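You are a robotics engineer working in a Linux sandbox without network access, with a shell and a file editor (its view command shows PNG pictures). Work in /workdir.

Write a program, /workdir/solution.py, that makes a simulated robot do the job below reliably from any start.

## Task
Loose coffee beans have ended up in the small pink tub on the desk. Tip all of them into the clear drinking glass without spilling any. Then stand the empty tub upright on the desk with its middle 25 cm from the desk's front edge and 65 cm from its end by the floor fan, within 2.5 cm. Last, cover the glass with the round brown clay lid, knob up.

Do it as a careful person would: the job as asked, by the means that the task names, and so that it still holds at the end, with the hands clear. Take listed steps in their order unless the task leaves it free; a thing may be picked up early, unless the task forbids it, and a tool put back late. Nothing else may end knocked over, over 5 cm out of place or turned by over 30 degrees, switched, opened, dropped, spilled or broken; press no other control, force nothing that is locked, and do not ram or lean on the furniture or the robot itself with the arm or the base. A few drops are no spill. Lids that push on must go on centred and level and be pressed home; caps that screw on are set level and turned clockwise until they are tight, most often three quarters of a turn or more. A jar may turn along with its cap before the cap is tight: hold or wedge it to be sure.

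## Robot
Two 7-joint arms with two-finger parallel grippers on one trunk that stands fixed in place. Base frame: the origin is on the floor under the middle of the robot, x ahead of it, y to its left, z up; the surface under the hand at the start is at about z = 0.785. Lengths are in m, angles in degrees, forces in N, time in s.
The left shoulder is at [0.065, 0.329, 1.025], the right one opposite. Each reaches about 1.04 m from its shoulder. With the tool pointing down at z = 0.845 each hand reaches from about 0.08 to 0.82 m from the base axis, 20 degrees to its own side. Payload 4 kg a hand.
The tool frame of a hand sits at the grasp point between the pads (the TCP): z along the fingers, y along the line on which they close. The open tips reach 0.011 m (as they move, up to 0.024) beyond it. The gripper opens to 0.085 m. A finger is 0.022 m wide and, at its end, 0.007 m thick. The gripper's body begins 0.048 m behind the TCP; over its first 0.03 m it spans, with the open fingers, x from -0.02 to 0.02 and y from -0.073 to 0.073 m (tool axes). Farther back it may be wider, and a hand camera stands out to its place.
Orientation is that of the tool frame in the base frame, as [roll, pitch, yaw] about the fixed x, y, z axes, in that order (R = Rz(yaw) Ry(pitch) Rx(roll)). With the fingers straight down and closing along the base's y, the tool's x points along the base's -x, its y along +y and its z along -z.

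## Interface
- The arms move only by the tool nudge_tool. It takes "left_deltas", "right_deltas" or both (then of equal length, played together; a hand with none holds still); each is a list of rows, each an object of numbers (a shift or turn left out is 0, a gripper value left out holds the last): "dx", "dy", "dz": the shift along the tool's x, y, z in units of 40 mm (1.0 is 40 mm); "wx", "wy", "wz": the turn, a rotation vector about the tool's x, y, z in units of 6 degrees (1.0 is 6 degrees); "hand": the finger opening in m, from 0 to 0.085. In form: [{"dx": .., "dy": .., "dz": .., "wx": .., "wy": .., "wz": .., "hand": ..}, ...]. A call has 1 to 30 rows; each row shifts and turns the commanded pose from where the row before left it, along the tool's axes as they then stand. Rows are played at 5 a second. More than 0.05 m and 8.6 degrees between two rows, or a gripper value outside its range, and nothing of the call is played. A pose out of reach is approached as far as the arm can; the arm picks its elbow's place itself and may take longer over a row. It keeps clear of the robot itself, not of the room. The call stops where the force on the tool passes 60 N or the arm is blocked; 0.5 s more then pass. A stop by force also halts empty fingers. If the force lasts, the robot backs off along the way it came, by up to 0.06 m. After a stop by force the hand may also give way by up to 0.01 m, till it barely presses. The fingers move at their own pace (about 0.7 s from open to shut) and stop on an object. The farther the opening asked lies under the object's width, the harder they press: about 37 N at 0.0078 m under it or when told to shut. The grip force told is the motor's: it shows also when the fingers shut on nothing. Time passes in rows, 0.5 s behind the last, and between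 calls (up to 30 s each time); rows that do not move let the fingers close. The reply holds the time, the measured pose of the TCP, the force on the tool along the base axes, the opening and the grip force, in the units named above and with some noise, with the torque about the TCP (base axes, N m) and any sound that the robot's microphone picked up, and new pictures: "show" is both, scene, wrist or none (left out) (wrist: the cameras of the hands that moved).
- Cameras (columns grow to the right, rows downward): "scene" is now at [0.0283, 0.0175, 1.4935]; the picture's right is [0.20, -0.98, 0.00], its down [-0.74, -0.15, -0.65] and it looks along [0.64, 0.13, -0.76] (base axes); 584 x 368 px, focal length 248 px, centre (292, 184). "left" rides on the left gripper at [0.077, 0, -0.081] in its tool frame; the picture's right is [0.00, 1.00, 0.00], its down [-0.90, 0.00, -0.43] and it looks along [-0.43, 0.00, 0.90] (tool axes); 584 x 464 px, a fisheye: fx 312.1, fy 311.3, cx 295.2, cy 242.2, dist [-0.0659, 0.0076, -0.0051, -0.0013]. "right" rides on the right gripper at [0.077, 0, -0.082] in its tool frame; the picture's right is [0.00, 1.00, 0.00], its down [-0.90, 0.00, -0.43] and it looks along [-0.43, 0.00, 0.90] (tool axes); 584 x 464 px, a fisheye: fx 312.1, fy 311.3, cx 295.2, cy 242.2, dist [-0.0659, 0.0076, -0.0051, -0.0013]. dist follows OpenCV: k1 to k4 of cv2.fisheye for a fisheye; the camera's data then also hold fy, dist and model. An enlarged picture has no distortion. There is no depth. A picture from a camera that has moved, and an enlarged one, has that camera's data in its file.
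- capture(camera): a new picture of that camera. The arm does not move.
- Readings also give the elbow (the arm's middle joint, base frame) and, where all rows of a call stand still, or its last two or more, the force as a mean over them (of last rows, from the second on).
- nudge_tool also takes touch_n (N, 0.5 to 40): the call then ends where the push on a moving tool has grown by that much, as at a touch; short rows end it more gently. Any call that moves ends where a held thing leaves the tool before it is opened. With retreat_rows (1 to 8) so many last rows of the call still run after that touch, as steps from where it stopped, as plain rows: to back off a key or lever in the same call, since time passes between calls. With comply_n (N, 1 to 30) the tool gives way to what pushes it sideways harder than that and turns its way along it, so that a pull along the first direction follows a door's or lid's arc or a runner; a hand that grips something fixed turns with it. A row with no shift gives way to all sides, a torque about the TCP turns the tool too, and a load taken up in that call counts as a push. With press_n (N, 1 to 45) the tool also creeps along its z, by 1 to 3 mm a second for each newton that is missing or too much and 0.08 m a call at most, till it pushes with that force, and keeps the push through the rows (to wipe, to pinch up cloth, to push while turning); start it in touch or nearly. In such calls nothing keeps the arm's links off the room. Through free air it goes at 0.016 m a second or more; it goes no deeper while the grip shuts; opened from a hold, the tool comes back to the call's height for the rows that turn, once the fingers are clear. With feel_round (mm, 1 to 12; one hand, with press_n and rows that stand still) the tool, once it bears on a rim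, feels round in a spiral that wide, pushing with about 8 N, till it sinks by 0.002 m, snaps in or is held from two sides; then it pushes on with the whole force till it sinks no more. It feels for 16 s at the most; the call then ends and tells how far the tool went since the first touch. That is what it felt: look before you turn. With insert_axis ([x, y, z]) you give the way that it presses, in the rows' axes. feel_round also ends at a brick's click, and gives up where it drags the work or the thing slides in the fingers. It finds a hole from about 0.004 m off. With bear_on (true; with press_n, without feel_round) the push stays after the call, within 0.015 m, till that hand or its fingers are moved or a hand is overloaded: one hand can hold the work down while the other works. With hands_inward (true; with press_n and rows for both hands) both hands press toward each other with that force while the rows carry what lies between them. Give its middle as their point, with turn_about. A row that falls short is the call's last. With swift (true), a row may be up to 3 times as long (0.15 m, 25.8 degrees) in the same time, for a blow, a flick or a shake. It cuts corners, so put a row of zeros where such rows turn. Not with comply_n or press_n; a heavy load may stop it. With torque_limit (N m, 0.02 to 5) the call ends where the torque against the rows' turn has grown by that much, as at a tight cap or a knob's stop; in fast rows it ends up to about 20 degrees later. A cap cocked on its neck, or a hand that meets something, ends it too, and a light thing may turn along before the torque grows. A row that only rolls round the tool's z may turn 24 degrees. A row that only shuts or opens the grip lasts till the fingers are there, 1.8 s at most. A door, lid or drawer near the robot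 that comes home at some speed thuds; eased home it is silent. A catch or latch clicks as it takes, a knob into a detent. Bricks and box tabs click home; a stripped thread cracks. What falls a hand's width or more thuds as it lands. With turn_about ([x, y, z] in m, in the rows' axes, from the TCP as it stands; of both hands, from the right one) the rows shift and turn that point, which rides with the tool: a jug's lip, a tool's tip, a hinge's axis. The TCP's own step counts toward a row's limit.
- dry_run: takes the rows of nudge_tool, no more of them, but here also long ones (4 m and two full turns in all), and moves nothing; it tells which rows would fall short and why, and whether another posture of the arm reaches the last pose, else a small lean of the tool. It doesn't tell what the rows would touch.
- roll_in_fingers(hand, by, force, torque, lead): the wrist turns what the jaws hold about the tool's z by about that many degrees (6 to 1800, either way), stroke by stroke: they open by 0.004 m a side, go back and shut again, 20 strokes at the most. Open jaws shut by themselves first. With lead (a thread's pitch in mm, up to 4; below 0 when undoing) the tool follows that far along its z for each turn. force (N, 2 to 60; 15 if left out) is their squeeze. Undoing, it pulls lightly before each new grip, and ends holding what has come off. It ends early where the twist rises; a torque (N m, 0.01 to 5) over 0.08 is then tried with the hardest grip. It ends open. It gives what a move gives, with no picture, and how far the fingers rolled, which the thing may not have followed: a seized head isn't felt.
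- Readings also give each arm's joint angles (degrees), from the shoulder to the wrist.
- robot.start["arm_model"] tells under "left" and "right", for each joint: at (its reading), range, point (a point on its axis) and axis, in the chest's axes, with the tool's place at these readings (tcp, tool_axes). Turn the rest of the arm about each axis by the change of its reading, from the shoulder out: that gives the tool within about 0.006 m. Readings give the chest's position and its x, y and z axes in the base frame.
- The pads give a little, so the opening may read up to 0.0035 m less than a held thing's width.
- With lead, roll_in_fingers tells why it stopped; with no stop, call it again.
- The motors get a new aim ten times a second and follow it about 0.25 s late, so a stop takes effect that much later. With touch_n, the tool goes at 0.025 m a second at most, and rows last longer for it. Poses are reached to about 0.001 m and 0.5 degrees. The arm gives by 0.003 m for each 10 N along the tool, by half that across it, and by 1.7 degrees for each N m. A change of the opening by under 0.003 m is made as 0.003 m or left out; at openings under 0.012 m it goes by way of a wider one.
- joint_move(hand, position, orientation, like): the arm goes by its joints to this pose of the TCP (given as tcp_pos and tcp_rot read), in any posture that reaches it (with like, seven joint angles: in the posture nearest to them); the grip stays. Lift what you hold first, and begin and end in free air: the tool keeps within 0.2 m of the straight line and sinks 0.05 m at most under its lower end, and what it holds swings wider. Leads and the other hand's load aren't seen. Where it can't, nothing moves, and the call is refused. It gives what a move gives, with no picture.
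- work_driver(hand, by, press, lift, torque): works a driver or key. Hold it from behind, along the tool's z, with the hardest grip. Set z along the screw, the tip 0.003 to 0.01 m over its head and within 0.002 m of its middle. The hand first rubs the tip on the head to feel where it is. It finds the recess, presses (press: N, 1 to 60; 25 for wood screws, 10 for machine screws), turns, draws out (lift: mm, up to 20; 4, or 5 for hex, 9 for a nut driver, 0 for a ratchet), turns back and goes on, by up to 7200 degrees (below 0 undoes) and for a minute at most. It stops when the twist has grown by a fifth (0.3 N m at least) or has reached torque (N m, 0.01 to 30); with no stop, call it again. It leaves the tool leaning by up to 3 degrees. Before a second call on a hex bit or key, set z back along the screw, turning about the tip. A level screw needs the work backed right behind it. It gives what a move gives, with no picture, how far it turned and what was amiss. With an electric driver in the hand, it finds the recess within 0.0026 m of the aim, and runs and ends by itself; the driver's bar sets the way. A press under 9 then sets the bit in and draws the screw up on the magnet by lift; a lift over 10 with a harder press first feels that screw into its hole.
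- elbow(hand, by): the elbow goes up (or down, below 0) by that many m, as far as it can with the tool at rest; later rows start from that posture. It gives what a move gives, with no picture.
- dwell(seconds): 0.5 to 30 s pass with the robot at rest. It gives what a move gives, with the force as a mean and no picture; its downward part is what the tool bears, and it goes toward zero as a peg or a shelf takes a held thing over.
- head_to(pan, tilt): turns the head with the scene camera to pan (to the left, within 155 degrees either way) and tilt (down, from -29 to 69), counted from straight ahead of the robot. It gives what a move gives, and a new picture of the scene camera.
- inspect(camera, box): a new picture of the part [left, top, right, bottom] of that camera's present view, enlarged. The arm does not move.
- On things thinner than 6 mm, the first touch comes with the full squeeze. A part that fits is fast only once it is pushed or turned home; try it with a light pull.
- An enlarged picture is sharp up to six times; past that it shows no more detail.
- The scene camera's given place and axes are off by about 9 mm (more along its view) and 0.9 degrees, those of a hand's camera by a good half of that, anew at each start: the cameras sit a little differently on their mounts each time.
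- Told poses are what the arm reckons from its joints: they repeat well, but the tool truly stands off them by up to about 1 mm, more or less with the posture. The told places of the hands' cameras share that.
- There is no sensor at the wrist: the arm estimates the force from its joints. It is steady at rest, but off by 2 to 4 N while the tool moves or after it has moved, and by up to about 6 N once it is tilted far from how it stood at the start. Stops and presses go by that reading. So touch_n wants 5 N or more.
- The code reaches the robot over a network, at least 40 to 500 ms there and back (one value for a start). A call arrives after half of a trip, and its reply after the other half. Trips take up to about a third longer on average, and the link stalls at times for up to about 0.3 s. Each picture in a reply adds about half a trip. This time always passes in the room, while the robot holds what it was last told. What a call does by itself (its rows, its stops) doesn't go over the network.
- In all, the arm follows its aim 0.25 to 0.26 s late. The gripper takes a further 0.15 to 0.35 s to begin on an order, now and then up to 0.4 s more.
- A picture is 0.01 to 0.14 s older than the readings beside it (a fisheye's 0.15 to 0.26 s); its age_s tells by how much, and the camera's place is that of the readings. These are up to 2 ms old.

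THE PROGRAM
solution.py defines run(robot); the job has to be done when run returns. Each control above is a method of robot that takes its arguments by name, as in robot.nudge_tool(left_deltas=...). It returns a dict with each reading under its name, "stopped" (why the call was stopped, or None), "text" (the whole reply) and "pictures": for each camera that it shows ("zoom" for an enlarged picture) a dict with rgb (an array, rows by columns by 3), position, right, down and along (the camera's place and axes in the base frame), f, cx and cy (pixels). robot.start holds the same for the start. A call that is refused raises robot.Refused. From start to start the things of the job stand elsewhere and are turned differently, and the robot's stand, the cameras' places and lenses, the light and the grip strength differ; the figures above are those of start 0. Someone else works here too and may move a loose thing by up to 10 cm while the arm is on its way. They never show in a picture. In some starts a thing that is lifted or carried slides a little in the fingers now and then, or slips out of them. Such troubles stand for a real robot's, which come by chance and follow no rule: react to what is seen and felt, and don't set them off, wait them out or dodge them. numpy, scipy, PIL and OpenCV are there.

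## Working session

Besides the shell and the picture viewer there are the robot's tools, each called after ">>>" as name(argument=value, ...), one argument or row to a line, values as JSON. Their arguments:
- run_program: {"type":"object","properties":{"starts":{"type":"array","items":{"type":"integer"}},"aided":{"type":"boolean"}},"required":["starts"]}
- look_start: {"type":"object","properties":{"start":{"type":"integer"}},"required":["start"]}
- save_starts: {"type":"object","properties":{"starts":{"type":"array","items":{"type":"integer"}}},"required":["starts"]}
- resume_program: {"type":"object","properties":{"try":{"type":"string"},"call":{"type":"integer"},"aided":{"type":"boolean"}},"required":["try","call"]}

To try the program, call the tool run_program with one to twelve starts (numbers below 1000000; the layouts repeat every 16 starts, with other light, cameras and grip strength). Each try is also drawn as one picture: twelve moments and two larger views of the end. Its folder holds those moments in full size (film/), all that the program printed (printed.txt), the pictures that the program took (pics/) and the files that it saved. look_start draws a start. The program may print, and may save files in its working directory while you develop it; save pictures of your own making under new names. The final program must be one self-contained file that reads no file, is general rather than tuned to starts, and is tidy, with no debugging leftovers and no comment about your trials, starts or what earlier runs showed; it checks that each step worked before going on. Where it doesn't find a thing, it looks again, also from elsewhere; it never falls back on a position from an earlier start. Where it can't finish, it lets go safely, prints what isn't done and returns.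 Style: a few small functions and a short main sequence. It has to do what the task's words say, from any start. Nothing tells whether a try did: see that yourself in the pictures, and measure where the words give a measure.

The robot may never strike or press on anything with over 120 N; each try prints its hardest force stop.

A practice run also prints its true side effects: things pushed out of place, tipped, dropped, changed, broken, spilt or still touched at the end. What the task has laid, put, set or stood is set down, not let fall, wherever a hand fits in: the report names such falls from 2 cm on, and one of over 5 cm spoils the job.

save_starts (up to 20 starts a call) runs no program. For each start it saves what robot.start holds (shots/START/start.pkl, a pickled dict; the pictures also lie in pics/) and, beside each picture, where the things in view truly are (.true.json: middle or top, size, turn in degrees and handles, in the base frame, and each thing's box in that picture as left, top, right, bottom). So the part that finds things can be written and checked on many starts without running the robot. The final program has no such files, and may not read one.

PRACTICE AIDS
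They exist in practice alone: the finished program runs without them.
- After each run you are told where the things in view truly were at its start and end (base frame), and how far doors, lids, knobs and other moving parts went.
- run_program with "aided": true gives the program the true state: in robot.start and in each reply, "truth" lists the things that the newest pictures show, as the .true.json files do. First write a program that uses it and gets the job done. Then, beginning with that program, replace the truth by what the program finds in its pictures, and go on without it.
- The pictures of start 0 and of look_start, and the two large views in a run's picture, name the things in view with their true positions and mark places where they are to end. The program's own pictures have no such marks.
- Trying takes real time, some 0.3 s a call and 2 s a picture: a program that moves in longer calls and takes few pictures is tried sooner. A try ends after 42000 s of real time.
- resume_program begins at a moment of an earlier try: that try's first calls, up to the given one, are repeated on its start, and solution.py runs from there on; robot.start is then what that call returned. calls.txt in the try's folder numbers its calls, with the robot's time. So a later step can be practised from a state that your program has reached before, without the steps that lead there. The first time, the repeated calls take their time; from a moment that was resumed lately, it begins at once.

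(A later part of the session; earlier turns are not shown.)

```bash
cd /workdir; cat src/a_head.py src/b_arm.py
```

```text
"""Tip the beans from the pink tub into the glass, stand the tub on its spot, cover the glass.

One hand does the whole job. It calibrates its camera on the desk, finds the things by fitting
their shapes to its pictures, and plans every move with a model of the arm.
Poses are 4 x 4 matrices in the base frame; lengths are in m, angles in degrees.
"""
import copy

import cv2
import numpy as np
from scipy.ndimage import gaussian_filter1d
from scipy.optimize import least_squares
from scipy.signal import fftconvolve
from scipy.spatial.transform import Rotation

DESK_Z = 0.785
SPOT = (0.25, 0.65)                    # the tub's spot: from the front edge, from the fan's end

TUB_HALF = np.array([0.06, 0.0425])    # a tub's pose is the middle of its rim, x along its length
TUB_HEIGHT, TUB_CORNER, TUB_WALL = 0.055, 0.01, 0.002
GLASS_HEIGHT, GLASS_RIM = 0.12, 0.033
LID_RADIUS, LID_EDGE, LID_HEIGHT = 0.041, 0.003, 0.03
KNOB_RADIUS, KNOB_Z = 0.0097, 0.026    # the knob at its widest
SPOUT_BACK = 0.004                     # how far short of the glass's middle the spout stays
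LAST_TILT = 135
STAND_OFF, LIFT = 0.07, 0.03           # the straight way to a grip, and the first lift

FINGER_TIP, FINGER_HALF = 0.024, 0.011
OPEN = 0.04                            # the opening of the fingers whenever they hold nothing
FINGER_BALLS = np.array([              # in the tool's frame: x, y, z, radius
    [0, 0.018, 0.011, 0.015], [0, -0.018, 0.011, 0.015], [0, 0.022, -0.02, 0.022], [0, -0.022, -0.02, 0.022]])
HAND_BALLS = np.array([
    [0, 0.04, -0.06, 0.028], [0, -0.04, -0.06, 0.028], [0, 0, -0.09, 0.045], [0, 0, -0.135, 0.045],
    [-0.04, 0, -0.11, 0.026], [0.085, 0, -0.107, 0.024], [0.06, 0.028, -0.163, 0.027],
    [0.06, -0.028, -0.163, 0.027], [0, 0, -0.19, 0.045], [0, 0, -0.25, 0.045], [0, 0, -0.31, 0.055]])
ARM_RADIUS = 0.052
SHADE_BALLS = np.array([               # the lamp about its shade's middle, in the desk's axes
    [-0.047, -0.005, 0, 0.052], [0.02, -0.01, 0, 0.058], [0.06, 0.005, 0.04, 0.052],
    [-0.012, -0.025, -0.047, 0.032], [0.04, -0.035, -0.07, 0.033], [0.075, -0.015, -0.02, 0.035],
    [0.13, -0.02, 0, 0.03], [0.19, -0.02, -0.03, 0.03], [0.235, -0.02, -0.09, 0.03]])
SHADE_HEIGHT = 0.35
CELL = 0.0015                          # the grain of the maps of the desk


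class Setback(Exception):
    """A step went otherwise than planned and has to be tried anew."""


# ---------------------------------------------------------------- poses

def shift(x=0.0, y=0.0, z=0.0):
    pose = np.eye(4)
    pose[:3, 3] = x, y, z
    return pose


def turn(x=0.0, y=0.0, z=0.0):
    """The pose that turns by the rotation vector (x, y, z)."""
    pose = np.eye(4)
    pose[:3, :3] = Rotation.from_rotvec([x, y, z], degrees=True).as_matrix()
    return pose


def aim(heading, tilt):
    """The tool tilted from straight down toward a heading, with its camera on the upper side."""
    return turn(z=heading) @ turn(y=-tilt) @ turn(x=180)


def place(pose, points):
    return np.asarray(points) @ pose[:3, :3].T + pose[:3, 3]


def inverse(pose):
    return np.linalg.inv(pose)


def yaw_of(pose):
    return np.degrees(np.arctan2(pose[1, 0], pose[0, 0]))


def apart(a, b):
    """Distance and angle between two poses."""
    angle = Rotation.from_matrix(a[:3, :3].T @ b[:3, :3]).magnitude()
    return np.linalg.norm(a[:3, 3] - b[:3, 3]), np.degrees(angle)


def blend(a, b, shares):
    """The poses at these shares of the straight way from a to b."""
    shares = np.asarray(shares, float)[:, None]
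    spin = Rotation.from_matrix(a[:3, :3].T @ b[:3, :3]).as_rotvec()
    poses = np.tile(np.eye(4), (len(shares), 1, 1))
    poses[:, :3, :3] = a[:3, :3] @ Rotation.from_rotvec(shares * spin).as_matrix()
    poses[:, :3, 3] = a[:3, 3] + shares * (b[:3, 3] - a[:3, 3])
    return poses


def steps(keys, length, angle):
    """Poses along the keys, after the first, that lie at most length and angle apart."""
    legs = []
    for a, b in zip(keys, keys[1:]):
        far, turned = apart(a, b)
        count = int(max(far / length, turned / angle)) + 1
        legs.append(blend(a, b, np.arange(1, count + 1) / count))
    return np.concatenate(legs)


def circle(radius, z, count=48):
    angles = np.linspace(0, 2 * np.pi, count, endpoint=False)
    return np.c_[radius * np.cos(angles), radius * np.sin(angles), np.full(count, z)]


def tub_ring(z, spacing):
    """Points round the tub's wall at a height, in its own frame, and the way out at each."""
    half = TUB_HALF - TUB_CORNER
    centres, outward = [], []
    for quarter in range(4):
        a, b = half if quarter % 2 == 0 else half[::-1]
        ys = np.linspace(-b, b, int(2 * b / spacing) + 2)
        centres.append(place(turn(z=90 * quarter), [(a, y, z) for y in (*ys, b)]))
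        outward.append(place(turn(z=90 * quarter), [(1, 0, 0)] * len(ys) + [(0.5 ** 0.5, 0.5 ** 0.5, 0)]))
    centres, outward = np.concatenate(centres), np.concatenate(outward)
    return centres + TUB_CORNER * outward, outward


# ---------------------------------------------------------------- the arm's model and the planner

class Arm:
    """Kinematics of one arm, for many postures (rows of joint angles) at once."""

    def __init__(self, start, name):
        model = start["arm_model"][name]
        chest = shift(*start["chest position"])
        chest[:3, :3] = np.transpose(start["chest axes"])
        self.zero, self.limits = np.array(model["at"]), np.array(model["range"])
        self.points = place(chest, model["point"])
        self.axes = np.array(model["axis"]) @ chest[:3, :3].T
        self.axes /= np.linalg.norm(self.axes, axis=1, keepdims=True)
        self.tool = chest @ shift(*model["tcp"])
        self.tool[:3, :3] = chest[:3, :3] @ np.transpose(model["tool_axes"])
        self.shoulder = self.points[1]

    def forward(self, joints):
        """The tool's pose, and a point and the axis of each joint."""
        link = np.tile(np.eye(4), (len(joints), 1, 1))
        points, axes = [], []
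        for point, axis, angle in zip(self.points, self.axes, (joints - self.zero).T):
            points.append(link[:, :3, :3] @ point + link[:, :3, 3])
            axes.append(link[:, :3, :3] @ axis)
            move = np.tile(np.eye(4), (len(joints), 1, 1))
            move[:, :3, :3] = Rotation.from_rotvec(angle[:, None] * axis, degrees=True).as_matrix()
            move[:, :3, 3] = point - move[:, :3, :3] @ point
            link = link @ move
        return link @ self.tool, np.stack(points, 1), np.stack(axes, 1)

    def reach(self, joints, goals, rounds=3):
        """Least joint motion toward the goals: the postures, what they miss by, the joints' points."""
        for _ in range(rounds):
            tool, points, axes = self.forward(joints)
            spin = Rotation.from_matrix(goals[:, :3, :3] @ tool[:, :3, :3].swapaxes(1, 2)).as_rotvec()
            miss = np.c_[goals[:, :3, 3] - tool[:, :3, 3], 0.3 * spin]
            effect = np.concatenate([np.cross(axes, tool[:, None, :3, 3] - points), 0.3 * axes], 2)
            damped = effect.swapaxes(1, 2) @ effect + 3e-4 * np.eye(6)
            change = np.degrees(effect @ np.linalg.solve(damped, miss[..., None]))[..., 0]
            change /= np.maximum(1, np.abs(change).max(1, keepdims=True) / 20)
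            joints = np.clip(joints + change, self.limits[:, 0] + 3, self.limits[:, 1] - 3)
        return joints, np.linalg.norm(miss, axis=1), points

    def posture(self, pose):
        """Joint angles for a pose, with the elbow up and the wrist unwound."""
        x, y, _ = place(pose, HAND_BALLS[-1, :3]) - self.shoulder
        joints = np.array([[np.degrees(np.arctan2(y, x)) * self.axes[0, 2], 10, 0, 90, 0, 50, 0]])
        for _ in range(30):
            joints[:, 2] *= 0.5
            joints = self.reach(joints, pose[None])[0]
        return joints[0]


def post(pose, radius, height):
    """An upright cylinder on the desk as an obstacle: x, y, bottom, top, radius, rounding."""
    return [pose[0, 3], pose[1, 3], DESK_Z, DESK_Z + height, radius, 0.0]


def gap(centres, radii, obstacles):
    """For each set of balls, the least distance to the obstacles."""
    least = np.full(len(centres), np.inf)
    for x, y, bottom, top, radius, rounding in obstacles:
        side = np.hypot(centres[..., 0] - x, centres[..., 1] - y) - radius
        end = np.maximum(bottom - centres[..., 2], centres[..., 2] - top)
        far = np.hypot(np.maximum(side, 0), np.maximum(end, 0)) + np.minimum(np.maximum(side, end), 0)
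        least = np.minimum(least, (far - rounding - radii).min(1))
    return least


def clearance(tools, points, obstacles, load):
    """How far hand and arm stay from the obstacles and the desk's flat things, and how far the load."""
    def carried(balls):
        return balls[:, :3] @ tools[:, :3, :3].swapaxes(1, 2) + tools[:, None, :3, 3]

    shares = np.arange(0, 1, 1 / 6)[:, None]
    limbs = [points[:, [3]] + shares * (points[:, [end]] - points[:, [3]]) for end in (1, 5)]
    centres = np.concatenate([carried(HAND_BALLS)] + limbs, 1)
    radii = np.r_[HAND_BALLS[:, 3], np.full(2 * len(shares), ARM_RADIUS)]
    over_desk = (centres[..., 2] - radii).min(1) - DESK_Z - 0.005
    arm = np.minimum(gap(centres, radii, obstacles), gap(carried(FINGER_BALLS), FINGER_BALLS[:, 3], obstacles))
    held = gap(carried(load), 0.0, obstacles) if load is not None else np.ones(len(tools))
    return np.minimum(arm, over_desk), held


def rate(arm, joints, ways, tasks, obstacles, load, shunned=(), blind=False):
    """The cost of each way with the task that follows it, and the posture at its end.

    It is inf where the arm can't follow or would touch. What is shunned is an obstacle to the way
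    alone. If blind, what the way would touch is left out.
    """
    leads = [steps(way + task[:1], 0.03, 8) for way, task in zip(ways, tasks)]
    paths = [np.concatenate([lead, steps(task, 0.03, 8)]) if len(task) > 1 else lead
             for lead, task in zip(leads, tasks)]
    lengths, arrivals = np.array([len(path) for path in paths]), np.array([len(lead) - 1 for lead in leads])
    joints = np.tile(np.array(joints, float), (len(tasks), 1))
    at_first = clearance(ways[0][0][None], arm.forward(joints[:1])[1], [*obstacles, *shunned], load)
    need_arm, need_load = min(0.01, at_first[0][0] - 0.001), min(0.002, at_first[1][0] - 0.001)
    costs = np.zeros(len(tasks))
    for step in range(lengths.max()):
        live = np.flatnonzero((step < lengths) & np.isfinite(costs))
        if not len(live):
            break
        tools = np.array([paths[i][step] for i in live])
        after, miss, points = arm.reach(joints[live], tools)
        on_way = step < arrivals[live]
        free_arm, free_load = np.where(on_way, clearance(tools, points, [*obstacles, *shunned], load),
                                       clearance(tools, points, obstacles, load))
        watched = ~(on_way & blind)
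        spare = np.minimum(after - arm.limits[:, 0], arm.limits[:, 1] - after).min(1)
        cost = (np.linalg.norm(after - joints[live], axis=1) / 60
                + 3 * np.maximum(0, 1 - spare / 25) ** 2
                + np.maximum(0, 1 - (points[:, 3, 2] - arm.shoulder[2]) / 0.15) ** 2
                + watched * 4 * np.maximum(0, 1 - free_arm / 0.05) ** 2
                + watched * on_way * 4 * np.maximum(0, 1 - free_load / 0.03) ** 2)
        fails = (miss > 0.003) | (spare < 4) | watched & ((free_arm < need_arm) | (free_load < need_load))
        costs[live] += np.where(fails, np.inf, cost)
        joints[live] = after
    return costs, joints


def detour(start, end, random):
    """Two random key poses between start and end, none of them lower than both."""
    keys = blend(start, end, np.sort(random.uniform(0, 1, 2)))
    keys[:, :3, 3] += random.normal(0, random.uniform(0.02, 0.15), (2, 3))
    keys[:, 2, 3] = np.maximum(keys[:, 2, 3], min(start[2, 3], end[2, 3]))
    return list(keys)


def plan(arm, joints, start, tasks, obstacles, load, shunned, prices):
    """The cheapest task (a list of key poses): its number and the keys that lead to its first pose."""
    prices = prices + np.zeros(len(tasks))
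    costs = prices + rate(arm, joints, [[start]] * len(tasks), tasks, obstacles, load, blind=True)[0]
    ranked = [i for i in np.argsort(costs) if np.isfinite(costs[i])]
    random = np.random.default_rng(0)
    for best, tries in ((4, 30), (12, 80)) if ranked else ():
        numbers = np.repeat(ranked[:best], tries)
        ways = [[start] + (detour(start, tasks[i][0], random) if k % tries else []) for k, i in enumerate(numbers)]
        costs = prices[numbers] + rate(arm, joints, ways, [tasks[i] for i in numbers], obstacles, load, shunned)[0]
        if np.isfinite(costs.min()):
            number = numbers[costs.argmin()]
            return number, ways[costs.argmin()][1:] + tasks[number][:1]
    raise Setback("there is no free way for the arm")
```

```bash
cd /workdir; cat src/c_view.py src/c_view2_cal.py src/c_view3_find.py
```

```text
# ---------------------------------------------------------------- pictures

def blur(image, sigma):
    """A Gaussian blur that passes over nan and keeps it."""
    known = np.isfinite(image)
    total = cv2.GaussianBlur(np.where(known, image, 0).astype(np.float32), (0, 0), sigma)
    weight = cv2.GaussianBlur(known.astype(np.float32), (0, 0), sigma)
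    return np.where(known, total / np.maximum(weight, 1e-3), np.nan)


class View:
    """A picture as logarithms of redness, blueness and light (nan where hidden), with its camera."""

    def __init__(self, picture, tool=None, opening=0.0):
        self.pose = shift(*picture["position"])
        axes = np.c_[picture["right"], picture["down"], picture["along"]]
        self.pose[:3, :3] = Rotation.from_matrix(axes).as_matrix()
        self.tool, self.opening = tool, opening
        self.focal = np.array([picture["f"], picture.get("fy", picture["f"])])
        self.centre = np.array([picture["cx"], picture["cy"]]) - 0.5
        self.dist = picture.get("dist")
        smooth = cv2.GaussianBlur(picture["rgb"].astype(np.float32), (0, 0), 0.7)
        red, green, blue = np.log(smooth + 3).transpose(2, 0, 1)
        self.colour = np.dstack([red - green, blue - green, green])
        if self.dist is not None:
            rows, columns = np.indices(red.shape)
            self.colour[np.hypot(columns - self.centre[0], rows - self.centre[1]) > 0.93 * self.focal[0]] = np.nan

    def corrected(self, mount=np.eye(4), wood=(0, 0), slack=0.001):
        """A copy with the camera's true place, colours counted from the wood's, and the fingers hidden."""
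        view = copy.copy(self)
        view.pose, view.colour = self.pose @ mount, self.colour - np.float32([*wood, 0])
        inner = self.opening / 2
        sections = [(0.012, inner - 0.001, inner + 0.009, FINGER_TIP + 0.001),
                    (0.016, inner - 0.001, inner + 0.027, -0.024),
                    (0.02, 0, 0.066, -0.062)]
        for side in (1, -1):
            rings = [[(x * (half + slack), side * y, z + slack) for x in (1, -1) for y in (near - slack, far + slack)]
                     for half, near, far, z in sections]
            for a, b in zip(rings, rings[1:]):
                view.colour[view.cover(place(self.tool, a + b))] = np.nan
        return view

    def project(self, points):
        """Pixel coordinates of points."""
        local = (points - self.pose[:3, 3]) @ self.pose[:3, :3]
        off = np.maximum(np.hypot(local[..., 0], local[..., 1]), 1e-9)
        angle = np.minimum(np.arctan2(off, local[..., 2]), 1.3)
        radius = np.tan(angle) if self.dist is None else angle * np.polyval([*self.dist[::-1], 1], angle ** 2)
        return local[..., :2] * (radius / off)[..., None] * self.focal + self.centre

    def at(self, grid):
        """Redness, blueness and light at a two-dimensional array of points."""
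        pixels = self.project(grid).astype(np.float32)
        return cv2.remap(self.colour, pixels, None, cv2.INTER_LINEAR, borderValue=(np.nan,) * 4).transpose(2, 0, 1)

    def cover(self, points):
        """The pixels inside the outline round these points."""
        mask = np.zeros(self.colour.shape[:2], np.uint8)
        return cv2.fillConvexPoly(mask, cv2.convexHull(self.project(points).round().astype(np.int32)), 1) > 0


def ground(frame, xs, ys, z=0.0):
    """A grid of points at height z in a frame, for a map from straight above."""
    return place(frame, np.stack(np.broadcast_arrays(xs[:, None], ys[None, :], z), -1))


def matched_rays(views, desk):
    """Marks on the desk that two views share: the views' numbers and both rays in camera axes."""
    grid = ground(desk, np.arange(0, 0.7, 0.0015), np.arange(0, 1.5, 0.0015), 0.008)
    flats, masks = [], []
    for view in views:
        grey = view.at(grid)[2]
        flats.append(np.nan_to_num(128 + 150 * (grey - blur(grey, 10)), nan=128).clip(0, 255).astype(np.uint8))
        masks.append(cv2.erode(np.isfinite(grey).astype(np.uint8), np.ones((15, 15), np.uint8)))
    numbers, rays = [], []
    for i in range(len(views)):
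        for j in range(i):
            here = cv2.goodFeaturesToTrack(flats[i], 150, 0.03, 8, mask=masks[i] & masks[j], blockSize=7)
            if here is None:
                continue
            there = cv2.calcOpticalFlowPyrLK(flats[i], flats[j], here, None, winSize=(17, 17), maxLevel=3)[0]
            back = cv2.calcOpticalFlowPyrLK(flats[j], flats[i], there, None, winSize=(17, 17), maxLevel=3)[0]
            for a, b, c in zip(here[:, 0], there[:, 0], back[:, 0]):
                patches = [cv2.getRectSubPix(flats[k], (17, 17), tuple(p.tolist())) for k, p in ((i, a), (j, b))]
                if np.linalg.norm(a - c) < 0.5 and cv2.matchTemplate(*patches, cv2.TM_CCOEFF_NORMED)[0, 0] > 0.8:
                    spots = place(desk, [[*(0.0015 * p[::-1]), 0.008] for p in (a, b)])
                    numbers.append((i, j))
                    rays.append([place(inverse(views[k].pose), s) for k, s in zip((i, j), spots)])
    return np.array(numbers), np.array(rays)


def calibrate(views, desk):
    """The correction to a hand camera's told place with which the rays to shared marks meet."""
    numbers, rays = matched_rays(views, desk)
    if len(numbers) < 30:
        return None
    told = np.array([view.pose for view in views])[numbers]

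    def mount(x):
        return shift(*(0.004 * x[:3])) @ turn(*(0.5 * x[3:]))

    def misses(x):
        cameras = told @ mount(x)
        ways = (cameras[..., :3, :3] @ rays[..., None])[..., 0]
        base = cameras[:, 1, :3, 3] - cameras[:, 0, :3, 3]
        normal = np.cross(base, ways[:, 0] + ways[:, 1])
        normal /= np.linalg.norm(normal, axis=1, keepdims=True)
        return np.r_[((ways[:, 0] - ways[:, 1]) * normal).sum(1) / 0.0005, 0.5 * x]

    x = np.zeros(6)
    for scale in (8, 3, 1):
        x = least_squares(misses, x, loss="cauchy", f_scale=scale).x
    calibrate.info = x, misses(x)[:-6], numbers, least_squares(misses, x, loss="cauchy").jac
    return mount(x) if np.sum(np.abs(misses(x)) < 2) > 30 else None


# ---------------------------------------------------------------- finding things

def pink(red, blue, light):
    return np.clip(blue + np.minimum(red + 0.03, 0), 0, 0.16)


def slope(values):
    """The fall of each row's values, per pixel."""
    return -np.gradient(gaussian_filter1d(values, 1.5, mode="nearest"), 0.5, axis=-1)


def desk_edge(red, blue, light):
    return slope(np.clip(red - np.nanmedian(red[:, :4]), -0.2, 0.03)) / 0.02


def tub_edge(*colour):
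    return slope(pink(*colour)) / 0.012


def lid_edge(red, blue, light):
    return np.hypot(slope(red - blue), 0.3 * slope(light)) / 0.01


def glass_edge(red, blue, light):
    pale = light - 2 * red
    narrow, left, right = (np.roll(gaussian_filter1d(pale, 1.5, mode="nearest"), by, 1) for by in (0, 7, -7))
    return (narrow - np.maximum(left, right)) / 0.04


def desk_shape(eye):
    front, end = np.arange(0.02, 1.0, 0.015), np.arange(0.02, 0.5, 0.008)
    points = [(0, y, 0) for y in front] + [(x, 0, 0) for x in end]
    return np.array(points), np.array([(-1, 0, 0)] * len(front) + [(0, -1, 0)] * len(end))


def tub_shape(eye):
    """The tub's outline as seen from eye: its rim, or its bottom where the wall faces the eye."""
    points, outward = tub_ring(0.0, 0.004)
    points[((eye - points) * outward).sum(1) > 0, 2] = -TUB_HEIGHT
    return points, outward


def glass_shape(eye):
    return circle(GLASS_RIM, GLASS_HEIGHT), circle(1, 0)


def lid_shape(eye):
    return circle(LID_RADIUS, LID_EDGE / 2 - KNOB_Z), circle(1, 0)


def edge_planes(view, pose, shape, edge, reach):
    """Seek an edge across each point of the outline.

    Gives the points that have one, the planes through it and the camera, and how many points are in sight.
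    """
    eye = view.pose[:3, 3]
    points, outward = shape(place(inverse(pose), eye))
    spots, outward = place(pose, points), outward @ pose[:3, :3].T
    grain = max(0.5 * np.median(np.linalg.norm(spots - eye, axis=1)) / view.focal[0], 0.0004)
    count = int(reach / grain) + 9
    offsets = np.arange(-count, count + 1) * grain
    along = np.cross(pose[:3, 2], outward)
    across = spots[:, None] + offsets[:, None] * outward[:, None]
    colour = np.mean([view.at(across + aside * along[:, None]) for aside in np.linspace(-0.002, 0.002, 5)], 0)
    strength = edge(*colour)[:, 7:-7]
    in_sight = np.isfinite(strength[:, count - 7])
    strength, offsets = np.nan_to_num(strength), offsets[7:-7]
    found = in_sight & (strength.max(1) > 1)
    spots += offsets[(strength * np.cos(offsets / offsets[-1])).argmax(1), None] * outward
    normals = np.cross(spots - eye, along)
    normals /= np.linalg.norm(normals, axis=1, keepdims=True)
    return points[found], normals[found], normals[found] @ eye, in_sight.sum(), len(points)


def fit(views, guess, shape, edge, spread, reach):
    """Fit a shape's outline to the views; spread is the doubt in its three shifts and three turns.

    Gives the pose, the share of the outline in sight that fits, and the share that is in sight.
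    """
    def moved(x):
        return guess @ shift(*(x * spread)[:3]) @ turn(*(x * spread)[3:])

    def misses(x):
        return (place(moved(x), points) * normals).sum(1) - levels

    x = np.zeros(6)
    for width in (reach, reach / 2, 0.003):
        *found, in_sight, total = zip(*[edge_planes(view, moved(x), shape, edge, width) for view in views])
        points, normals, levels = map(np.concatenate, found)
        scale = width / 4
        x = least_squares(lambda x: np.r_[misses(x) / scale, 0.5 * x], x, loss="soft_l1" if width == reach else "cauchy").x
    fit.info = misses(x), points
    return moved(x), np.sum(np.abs(misses(x)) < 0.0018) / max(sum(in_sight), 1), sum(in_sight) / sum(total)


def strongest_line(spots, slopes, angles):
    """The straight line with the greatest rise across it: its normal's angle and its distance."""
    lines = []
    for angle in angles:
        normal = turn(z=angle)[:2, 0]
        across = slopes @ normal
        votes = np.tanh(across / 0.02) * (np.abs(across) > 0.9 * np.linalg.norm(slopes, axis=1))
        tally = np.bincount(((spots @ normal + 3) / 0.005).astype(int), votes)
        tally = gaussian_filter1d(tally, 2)
        lines.append((tally.max(), angle, (tally.argmax() + 0.5) * 0.005 - 3))
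    return max(lines)[1:]


def rough_desk(views):
    """The desk's frame from its red wood: the origin at the front corner by the fan, x inward, y along."""
    grid = ground(shift(z=DESK_Z), np.arange(-0.3, 1.2, 0.004), np.arange(-1.1, 1.1, 0.004))
    slopes = np.concatenate([np.dstack(np.gradient(blur(view.at(grid)[0], 1.2))) for view in views])
    steep = np.nan_to_num(np.linalg.norm(slopes, axis=2)) > 0.012
    spots, slopes = np.concatenate([grid[..., :2]] * len(views))[steep], slopes[steep]
    yaw, front = strongest_line(spots, slopes, range(-80, 81))
    depth = spots @ turn(z=yaw)[:2, 0] - front
    near = (depth > 0) & (depth < 0.4)
    _, end = strongest_line(spots[near], slopes[near], [yaw + 90])
    return turn(z=yaw) @ shift(front, end, DESK_Z)


def find_lamp(view, desk):
    """Balls round the blue lamp that hangs over the desk, as obstacles."""
    grid = ground(desk, np.arange(0.1, 0.8, 0.003), np.arange(0, 1.3, 0.003), SHADE_HEIGHT)
    red, blue, _ = np.nan_to_num(view.colour).transpose(2, 0, 1)
    _, _, stats, middles = cv2.connectedComponentsWithStats(((blue > 0.22) & (red < -0.35)).astype(np.uint8))
    if len(stats) < 2 or stats[1:, cv2.CC_STAT_AREA].max() < 1000:
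        return []
    off = np.linalg.norm(view.project(grid) - middles[1 + stats[1:, cv2.CC_STAT_AREA].argmax()], axis=2)
    shade = shift(*grid.reshape(-1, 3)[off.argmin()]) @ turn(z=yaw_of(desk))
    find_lamp.info = shade, stats[1:, cv2.CC_STAT_AREA].max()
    return [[x, y, z, z, 0, radius] for (x, y, z), radius in zip(place(shade, SHADE_BALLS[:, :3]), SHADE_BALLS[:, 3])]


def ring_mean(image, inner, outer):
    """For each cell of a map, the mean over the ring round it."""
    cells = np.arange(-40, 41) * CELL
    radius = np.hypot(cells[:, None], cells[None, :])
    ring = ((radius >= inner) & (radius < outer)).astype(np.float32)
    return cv2.filter2D(np.nan_to_num(image).astype(np.float32), -1, ring / ring.sum(), borderType=cv2.BORDER_CONSTANT)


def tub_signs(*colour):
    return ring_mean(pink(*colour) / 0.16, 0, 0.06)


def glass_signs(red, blue, light):
    pale = light - 2 * red
    ridges = np.tanh((blur(pale, 0.7) - blur(pale, 2.5)) / 0.05)
    rings = [ring_mean(ridges, GLASS_RIM + off - 0.001, GLASS_RIM + off + 0.001) for off in (0, -0.004, 0.004)]
    return (rings[0] - np.maximum(rings[1], rings[2])) / 1.3


def lid_signs(red, blue, light):
    """Votes for the middle of a disc of the lid's size that is browner than the wood round it."""
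    down, across = np.nan_to_num(np.gradient(blur(red - blue, 1.5)))
    weight, way = np.tanh(np.hypot(down, across) / 0.008), np.arctan2(across, down)
    cells = np.arange(-40, 41) * CELL
    ring = np.abs(np.hypot(cells[:, None], cells[None, :]) - LID_RADIUS) < 0.002
    inward = np.arctan2(cells[None, :], cells[:, None])
    votes = np.mean([fftconvolve(weight * np.exp(1j * k * way), ring * np.exp(-1j * k * inward), "same").real
                     for k in (1, 2, 3, 4)], 0) / ring.sum()
    red, blue = blur(red, 1.5), blur(blue, 1.5)
    odd = (np.abs(red - 0.07) > 0.2) | (np.abs(blue + 0.06) > 0.2)
    brown = np.clip(red - blue, -0.05, 0.25)
    lead = ring_mean(brown, 0.01, LID_RADIUS - 0.005) - ring_mean(brown, LID_RADIUS + 0.009, LID_RADIUS + 0.018)
    return votes * np.clip(lead / 0.1, 0, 1) * (1 - ring_mean(odd, 0, LID_RADIUS + 0.015)) ** 2


class Thing:
    """A loose thing: how it looks, how much room it takes, and where it is thought to stand."""

    def __init__(self, name, signs, map_z, pose_z, shape, edge, body, posts):
        self.name, self.signs, self.map_z, self.pose_z = name, signs, map_z, pose_z
        self.shape, self.edge, self.body, self.posts = shape, edge, body, posts
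        self.pose, self.floor = None, 0.0        # the floor is the height over the desk at which it stands

    def obstacles(self):
        return [post(self.pose @ shift(x), radius, self.floor + height) for x, radius, height in self.posts]

    def find(self, view, desk):
        """Its pose and how well it is seen, or None and 0."""
        xs, ys = np.arange(-0.05, 0.7, CELL), np.arange(-0.05, 1.3, CELL)
        last_yaw = 0.0
        if self.pose is not None:
            last = inverse(desk) @ self.pose
            (x, y), last_yaw = last[:2, 3], yaw_of(last)
            xs, ys = xs[np.abs(xs - x) < 0.22], ys[np.abs(ys - y) < 0.22]
        signs = self.signs(*view.at(ground(desk, xs, ys, self.floor + self.map_z)))
        peaks = np.argwhere((signs == cv2.dilate(signs, np.ones((41, 41), np.uint8))) & (signs > 0.25))
        turns = self.name == "tub"
        best, score = None, 0.0
        self.info = [signs.max()]
        for row, column in sorted(peaks.tolist(), key=lambda peak: -signs[tuple(peak)])[:2]:
            for yaw in (0, 45, -45, 90) if turns else (0,):
                guess = desk @ shift(xs[row], ys[column], self.floor + self.pose_z) @ turn(z=last_yaw + yaw)
                pose, fits, in_sight = fit([view], guess, self.shape, self.edge,
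                                           [0.02, 0.02, 0, 0, 0, 20 * turns], 0.02 if turns else 0.006)
                self.info.append((pose, signs[row, column], fits, in_sight))
                if fits > 0.68 and in_sight > 0.45 and fits * in_sight * signs[row, column] > score:
                    best, score = pose, fits * in_sight * signs[row, column]
        return best, score


def loose_things():
    tub = Thing("tub", tub_signs, 0.04, TUB_HEIGHT, tub_shape, tub_edge,
                np.array([(x * TUB_HALF[0], y * TUB_HALF[1], z) for x in np.linspace(-1, 1, 7)
                          for y in np.linspace(-1, 1, 5) for z in (0, -TUB_HEIGHT) if 1 in (abs(x), abs(y))]),
                [(x, 0.052, TUB_HEIGHT) for x in (-0.024, 0.024)])
    glass = Thing("glass", glass_signs, GLASS_HEIGHT, 0.0, glass_shape, glass_edge,
                  circle(GLASS_RIM, GLASS_HEIGHT), [(0, GLASS_RIM + 0.002, GLASS_HEIGHT)])
    lid = Thing("lid", lid_signs, 0.002, KNOB_Z, lid_shape, lid_edge,
                np.concatenate([circle(LID_RADIUS, -KNOB_Z, 24), circle(KNOB_RADIUS, 0.004, 6)]),
                [(0, LID_RADIUS, 0.03)])
    return tub, glass, lid
```

```bash
cd /workdir; cat src/d_geom.py src/e_hand.py src/f_job.py src/g_main.py
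```

```text
# ---------------------------------------------------------------- how the things are held and moved

def tub_grips():
    """In the tub's frame, tool poses that pinch one of its walls, the tool leaning along that wall."""
    return [turn(z=90 * quarter) @ shift(-0.005, side * (TUB_HALF[1 - quarter % 2] - TUB_WALL / 2), tilt / 5000 - 0.012)
            @ aim(0, tilt) for quarter in range(4) for side in (1, -1) for tilt in (30, 40, 50, 60)]


def knob_grip(heading, tilt):
    """In the lid's frame, the tool's pose that holds the knob with the fingertips just off the lid's slope."""
    return (turn(z=heading) @ shift(tilt / 6000 - 0.011, 0, -0.0085) @ aim(0, tilt)
            @ shift(FINGER_HALF, 0, -FINGER_TIP))


def spout_of(held):
    """In the tool's frame, the tub's corner that lies farthest from the hand; x points out of it."""
    tool = inverse(held)
    signs = np.sign(0.1 * tool[:2, 2] - tool[:2, 3])
    return held @ shift(*(signs * TUB_HALF)) @ turn(z=np.degrees(np.arctan2(signs[1], signs[0])))


def pour_poses(glass, held, heading, swing, tilts):
    """The tool's poses for the tub tipped toward a heading, all of it above the glass's rim.

    The spout starts beside the glass and is over its mouth long before the beans run.
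    Meanwhile the tub swings round the glass, so that the arm can follow.
    """
    poses, tool = [], inverse(spout_of(held))
    for tilt in tilts:
        back = np.interp(tilt, [0, 50], [0.11, SPOUT_BACK])
        over = max(TUB_HEIGHT * np.cos(np.radians(tilt)), 0) + np.interp(tilt, [50, 90, 105], [0.016, 0.009, 0.003])
        poses.append(shift(*glass[:3, 3]) @ turn(z=heading + swing * min(tilt / 90, 1))
                     @ shift(-back, 0, GLASS_HEIGHT + over) @ turn(y=tilt) @ tool)
    return poses


def pours(glass, held):
    """Ways to pour: their headings and swings, and their key poses."""
    side = np.sign(inverse(spout_of(held))[1, 2])
    styles = [(heading, side * swing) for heading in range(-180, 180, 15) for swing in (20, -20, -60, -100, -140)]
    return styles, [pour_poses(glass, held, *style, np.linspace(0, LAST_TILT, 10)) for style in styles]


# ---------------------------------------------------------------- the hand

class Hand:
    """One arm with its gripper and camera."""

    def __init__(self, robot, name):
        self.robot, self.name = robot, name
        self.arm = Arm(robot.start, name)
        self.read(robot.start)

    def read(self, reply):
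        self.pose = shift(*reply[self.name + "_tcp_pos"])
        self.pose[:3, :3] = Rotation.from_euler("xyz", reply[self.name + "_tcp_rot"], degrees=True).as_matrix()
        self.joints = np.array(reply[self.name + "_joint angles"])
        self.opening = reply[self.name + "_gripper_width"]
        return reply

    def play(self, rows, **options):
        return self.read(self.robot.nudge_tool(**{self.name + "_deltas": rows}, **options))

    def feel(self, keys, length=0.025, angle=6.0, **options):
        """Go straight from key pose to key pose. Tells why it was stopped, or None."""
        poses = np.concatenate([self.pose[None], steps([self.pose, *keys], length, angle)])
        deltas = inverse(poses[:-1]) @ poses[1:]
        spins = Rotation.from_matrix(deltas[:, :3, :3]).as_rotvec(degrees=True)
        rows = [dict(zip(("dx", "dy", "dz", "wx", "wy", "wz"), row))
                for row in np.c_[deltas[:, :3, 3] / 0.04, spins / 6].tolist()]
        for first in range(0, len(rows), 30):
            stopped = self.play(rows[first:first + 30], **options)["stopped"]
            if stopped:
                return stopped
        return None

    def move(self, keys, **options):
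        """Like feel, but it has to arrive."""
        stopped = self.feel(keys, **options)
        far, turned = apart(self.pose, keys[-1])
        if stopped or far > 0.008 or turned > 3:
            raise Setback(f"the hand did not arrive ({stopped or 'it fell short'})")

    def grip(self, opening):
        self.play([{"hand": opening}] * 2)

    def swing_to(self, pose, like=None):
        """Go by the joints, through free air, to a pose."""
        joints = self.arm.posture(pose) if like is None else like
        angles = Rotation.from_matrix(pose[:3, :3]).as_euler("xyz", degrees=True)
        self.read(self.robot.joint_move(hand=self.name, position=pose[:3, 3].tolist(),
                                        orientation=angles.tolist(), like=joints.tolist()))

    def look(self):
        """A view from the hand at rest."""
        return View(self.play([{"dx": 0.0}], show="wrist")["pictures"][self.name], self.pose, self.opening)


# ---------------------------------------------------------------- what is known, and moves that use it

class Job:
    """The working hand, what it holds and what it knows of the desk."""

    def __init__(self, robot):
        hands = [Hand(robot, name) for name in ("left", "right")]
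        pictures = robot.start["pictures"]
        self.desk = rough_desk([View(pictures["scene"])] + [
            View(pictures[hand.name], hand.pose, hand.opening).corrected(slack=0.006) for hand in hands])
        spot = place(self.desk, [*SPOT, 0])
        self.hand, self.idle = sorted(hands, key=lambda hand: np.linalg.norm(hand.arm.shoulder - spot))
        self.tub, self.glass, self.lid = self.things = loose_things()
        self.load, self.held = None, None        # the thing in the hand, and its pose in the tool's frame
        self.mount, self.wood = np.eye(4), (0, 0)
        self.fixed = [[0, 0, 0, 1.6, 0.08, 0]]   # the robot's own trunk
        self.random = np.random.default_rng(0)

    def obstacles(self, but=None):
        standing = [thing for thing in self.things if thing not in (self.load, but) and thing.pose is not None]
        return self.fixed + [part for thing in standing for part in thing.obstacles()]

    def go(self, tasks, prices=0.0, but=None):
        """Choose a task and go to its first pose. The way keeps off all things, the task may touch one."""
        hand, load = self.hand, self.load and place(self.held, self.load.body)
        shunned = but.obstacles() if but else []
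        number, way = plan(hand.arm, hand.joints, hand.pose, tasks, self.obstacles(but), load, shunned, prices)
        hand.move(way)
        return number

    def look(self):
        """Take a picture and follow the things in it. Gives the standing things that it shows."""
        self.view = self.hand.look().corrected(self.mount, self.wood)
        view = copy.deepcopy(self.view)
        if self.load:
            self.follow_load()
            view.colour[view.cover(place(self.hand.pose @ self.held, self.load.body * 1.05))] = np.nan
        found = {thing: thing.find(view, self.desk)[0] for thing in self.things if thing is not self.load}
        for thing, pose in found.items():
            thing.pose = thing.pose if pose is None else pose
        return [thing for thing, pose in found.items() if pose is not None]

    def follow_load(self):
        """See how the load lies in the fingers now. It can slide and turn between the pads."""
        thing, tool = self.load, self.hand.pose
        pads = tool @ shift(z=0.01)
        inside = inverse(pads) @ tool @ self.held
        best = 0.0
        for sag in (0, 10, -10, 22, -22):
            pose, fits, _ = fit([self.view], pads @ turn(y=sag) @ inside, thing.shape, thing.edge,
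                                [0.005, 0.005, 0.003, 2, 4, 2], 0.01)
            if fits > best:
                best, held = fits, inverse(tool) @ pose
            if fits > 0.8:
                break
        self.dbg = best
        if best < 0.6:
            raise Setback(f"the {thing.name} is not in the fingers as it should be")
        self.held = held

    def search(self, thing):
        """Look for a standing thing, from ever new places, till it is seen."""
        for _ in range(8):
            near = thing.pose[:3, 3] if thing.pose is not None else place(self.desk, [0.25, self.random.uniform(0.2, 1.1), 0])
            stance = shift(*-self.hand.pose[:3, 3]) @ self.hand.pose if self.load else aim(0, 30)
            forward = np.degrees(np.arctan2(stance[1, 2], stance[0, 2]))
            tasks = [[shift(*near[:2], DESK_Z) @ turn(z=heading) @ shift(*self.random.uniform([-0.25, -0.12, 0.2], [-0.05, 0.12, 0.3]))
                      @ turn(z=-forward) @ stance] for heading in self.random.uniform(-180, 180, 40)]
            self.go(tasks, self.random.uniform(0, 4, len(tasks)))
            if thing in self.look():
                return
        raise Setback(f"the {thing.name} is not to be seen")


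def confirm(job, thing):
    """Look that a thing still stands where the plan has it."""
    planned = thing.pose
    if thing not in job.look():
        job.search(thing)
        raise Setback(f"the {thing.name} was not where it had been")
    far, turned = apart(planned, thing.pose)
    if far > 0.015 or turned > 8:
        raise Setback(f"the {thing.name} has been moved")


def grasps(thing, grips):
    """For each grip, the keys that come up to it and lift."""
    return [[pose @ shift(z=-STAND_OFF), pose, shift(z=LIFT) @ pose] for pose in (thing.pose @ grip for grip in grips)]


def take(job, thing, grips, prices):
    """Pick a thing up with the cheapest of these grips."""
    hand = job.hand
    grip = grips[job.go(grasps(thing, grips), prices, but=thing)]
    confirm(job, thing)
    hand.move([thing.pose @ grip @ shift(z=-0.04)])
    hand.move([thing.pose @ grip], length=0.004, touch_n=10)
    hand.grip(0.0)
    job.load, job.held = thing, inverse(grip)
    hand.move([shift(z=LIFT) @ hand.pose], length=0.008)
    job.look()


def bring(job, places, prices=0.0, back=0.0, onto=None):
    """Carry the load to the cheapest of these places, stopping over it or short of it by back."""
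    tasks = []
    for pose in places:
        tool = pose @ inverse(job.held)
        way = tool[:3, 2] + tool[:3, 0]
        short = -back * way[:2] / np.linalg.norm(way[:2])
        tasks.append([shift(*short, LIFT) @ tool, shift(z=LIFT) @ tool, tool, tool @ shift(z=-STAND_OFF)])
    return places[job.go(tasks, prices, but=onto)]


def set_down(job, pose):
    """Lower the load to its place till it touches, let go and draw back."""
    hand, thing = job.hand, job.load
    goal = pose @ inverse(job.held)
    hand.move([shift(z=0.005) @ goal], length=0.008)
    if not hand.feel([shift(z=-0.01) @ goal], length=0.001, touch_n=5):
        hand.move([shift(z=LIFT) @ goal])
        raise Setback(f"the {thing.name} found nothing to stand on")
    hand.grip(OPEN)
    job.load, thing.pose, thing.floor = None, pose, pose[2, 3] - thing.pose_z - DESK_Z
    hand.move([hand.pose @ shift(z=-STAND_OFF)], length=0.012)


# ---------------------------------------------------------------- the steps of the job

def survey(job):
    """Look over the desk: calibrate the camera and find the desk's edges, the lamp and the things."""
    hand, desk = job.hand, job.desk
    side = np.sign(hand.arm.shoulder[1])
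    job.idle.swing_to(shift(0.25, -0.55 * side, 1.2) @ aim(180, 0), job.idle.joints)
    hand.grip(OPEN)
    right, left = (desk @ shift(0.09, y, 0.31) @ aim(0, 30) for y in (0.44, 0.8))
    ahead = desk @ shift(0.08, 0.65 - 0.1 * side, 0.45) @ aim(14 * side, 70)
    raw = []
    for pose in (right @ turn(z=-30), right @ turn(z=30), ahead, left @ turn(z=30), left @ turn(z=-30)):
        hand.swing_to(pose)
        raw.append(hand.look())
    job.mount = calibrate([view.corrected(slack=0.006) for view in raw], desk)
    bare = ground(desk, np.arange(0.02, 0.3, 0.01), np.arange(0.1, 0.9, 0.01))
    job.wood = np.nanmedian([view.corrected(job.mount).at(bare)[:2] for view in raw], (0, 2, 3))
    views = [view.corrected(job.mount, job.wood) for view in raw]
    job.desk, fits, _ = fit(views, desk, desk_shape, desk_edge, [0.05, 0.05, 0, 0, 0, 3], 0.04)
    if fits < 0.5:
        raise Setback("the desk's edges are not to be seen")
    job.fixed += find_lamp(views[2], job.desk)
    for thing in job.things:
        thing.pose = max((thing.find(view, job.desk) for view in views), key=lambda found: found[1])[0]
    for thing in job.things:
        if thing.pose is None:
            job.search(thing)


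def pouring_prices(job, grips):
    """For each of the handiest grips on the tub, what the best pour with it costs."""
    hand, tasks, obstacles = job.hand, grasps(job.tub, grips), job.obstacles(job.tub)
    costs, postures = rate(hand.arm, hand.joints, [[hand.pose]] * len(tasks), tasks, obstacles, None, blind=True)
    prices = np.full(len(grips), np.inf)
    for i in np.argsort(costs)[:min(10, np.isfinite(costs).sum())]:
        held = inverse(grips[i])
        ways = pours(job.glass.pose, held)[1]
        pour_costs = rate(hand.arm, postures[i], [tasks[i][-1:]] * len(ways), ways, obstacles,
                          place(held, job.tub.body), blind=True)[0]
        prices[i] = np.minimum(np.sort(pour_costs)[:3], pour_costs.min() + 15).mean()
    return prices


def tip_beans(job):
    hand, glass = job.hand, job.glass
    if not job.load:
        take(job, job.tub, tub_grips(), pouring_prices(job, tub_grips()))
    styles, tasks = pours(glass.pose, job.held)
    style = styles[job.go(tasks)]
    confirm(job, glass)
    trail = []
    try:
        for first, last, pace in ((0, 50, 4.0), (50, 75, 2.0), (75, 95, 1.5), (95, 115, 1.5), (115, LAST_TILT, 1.5)):
            keys = pour_poses(glass.pose, job.held, *style, np.linspace(first, last, 5))
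            hand.move(keys, length=0.015, angle=pace)
            trail += keys
            job.look()
    finally:
        if trail:
            hand.move(trail[::-1])


def stand_tub(job):
    spot = job.desk @ shift(*SPOT, TUB_HEIGHT)
    if not job.load:
        take(job, job.tub, tub_grips(), 0.0)
    yaws = np.arange(-180, 180, 15)
    pose = bring(job, [spot @ turn(z=yaw) for yaw in yaws], np.abs(np.sin(np.radians(yaws))))
    job.look()
    set_down(job, pose)
    confirm(job, job.tub)


def cover_glass(job):
    glass, lid = job.glass, job.lid
    if not job.load:
        grips = [(heading, tilt) for heading in range(-180, 180, 15) for tilt in (12, 22, 32)]
        take(job, lid, [knob_grip(*grip) for grip in grips], np.array([tilt / 10 for _, tilt in grips]))
    planned = glass.pose
    pose = bring(job, [planned @ shift(z=GLASS_HEIGHT + KNOB_Z) @ turn(z=yaw) for yaw in range(-180, 180, 15)],
                 back=0.09, onto=glass)
    confirm(job, glass)
    pose = glass.pose @ inverse(planned) @ pose
    job.hand.move([shift(z=0.02) @ pose @ inverse(job.held)])
    job.look()
    set_down(job, pose)
    confirm(job, lid)


def run(robot):
    job = Job(robot)
    for step in (survey, tip_beans, stand_tub, cover_glass):
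        for _ in range(4):
            try:
                step(job)
                break
            except Setback as setback:
                print(setback)
        else:
            return
```

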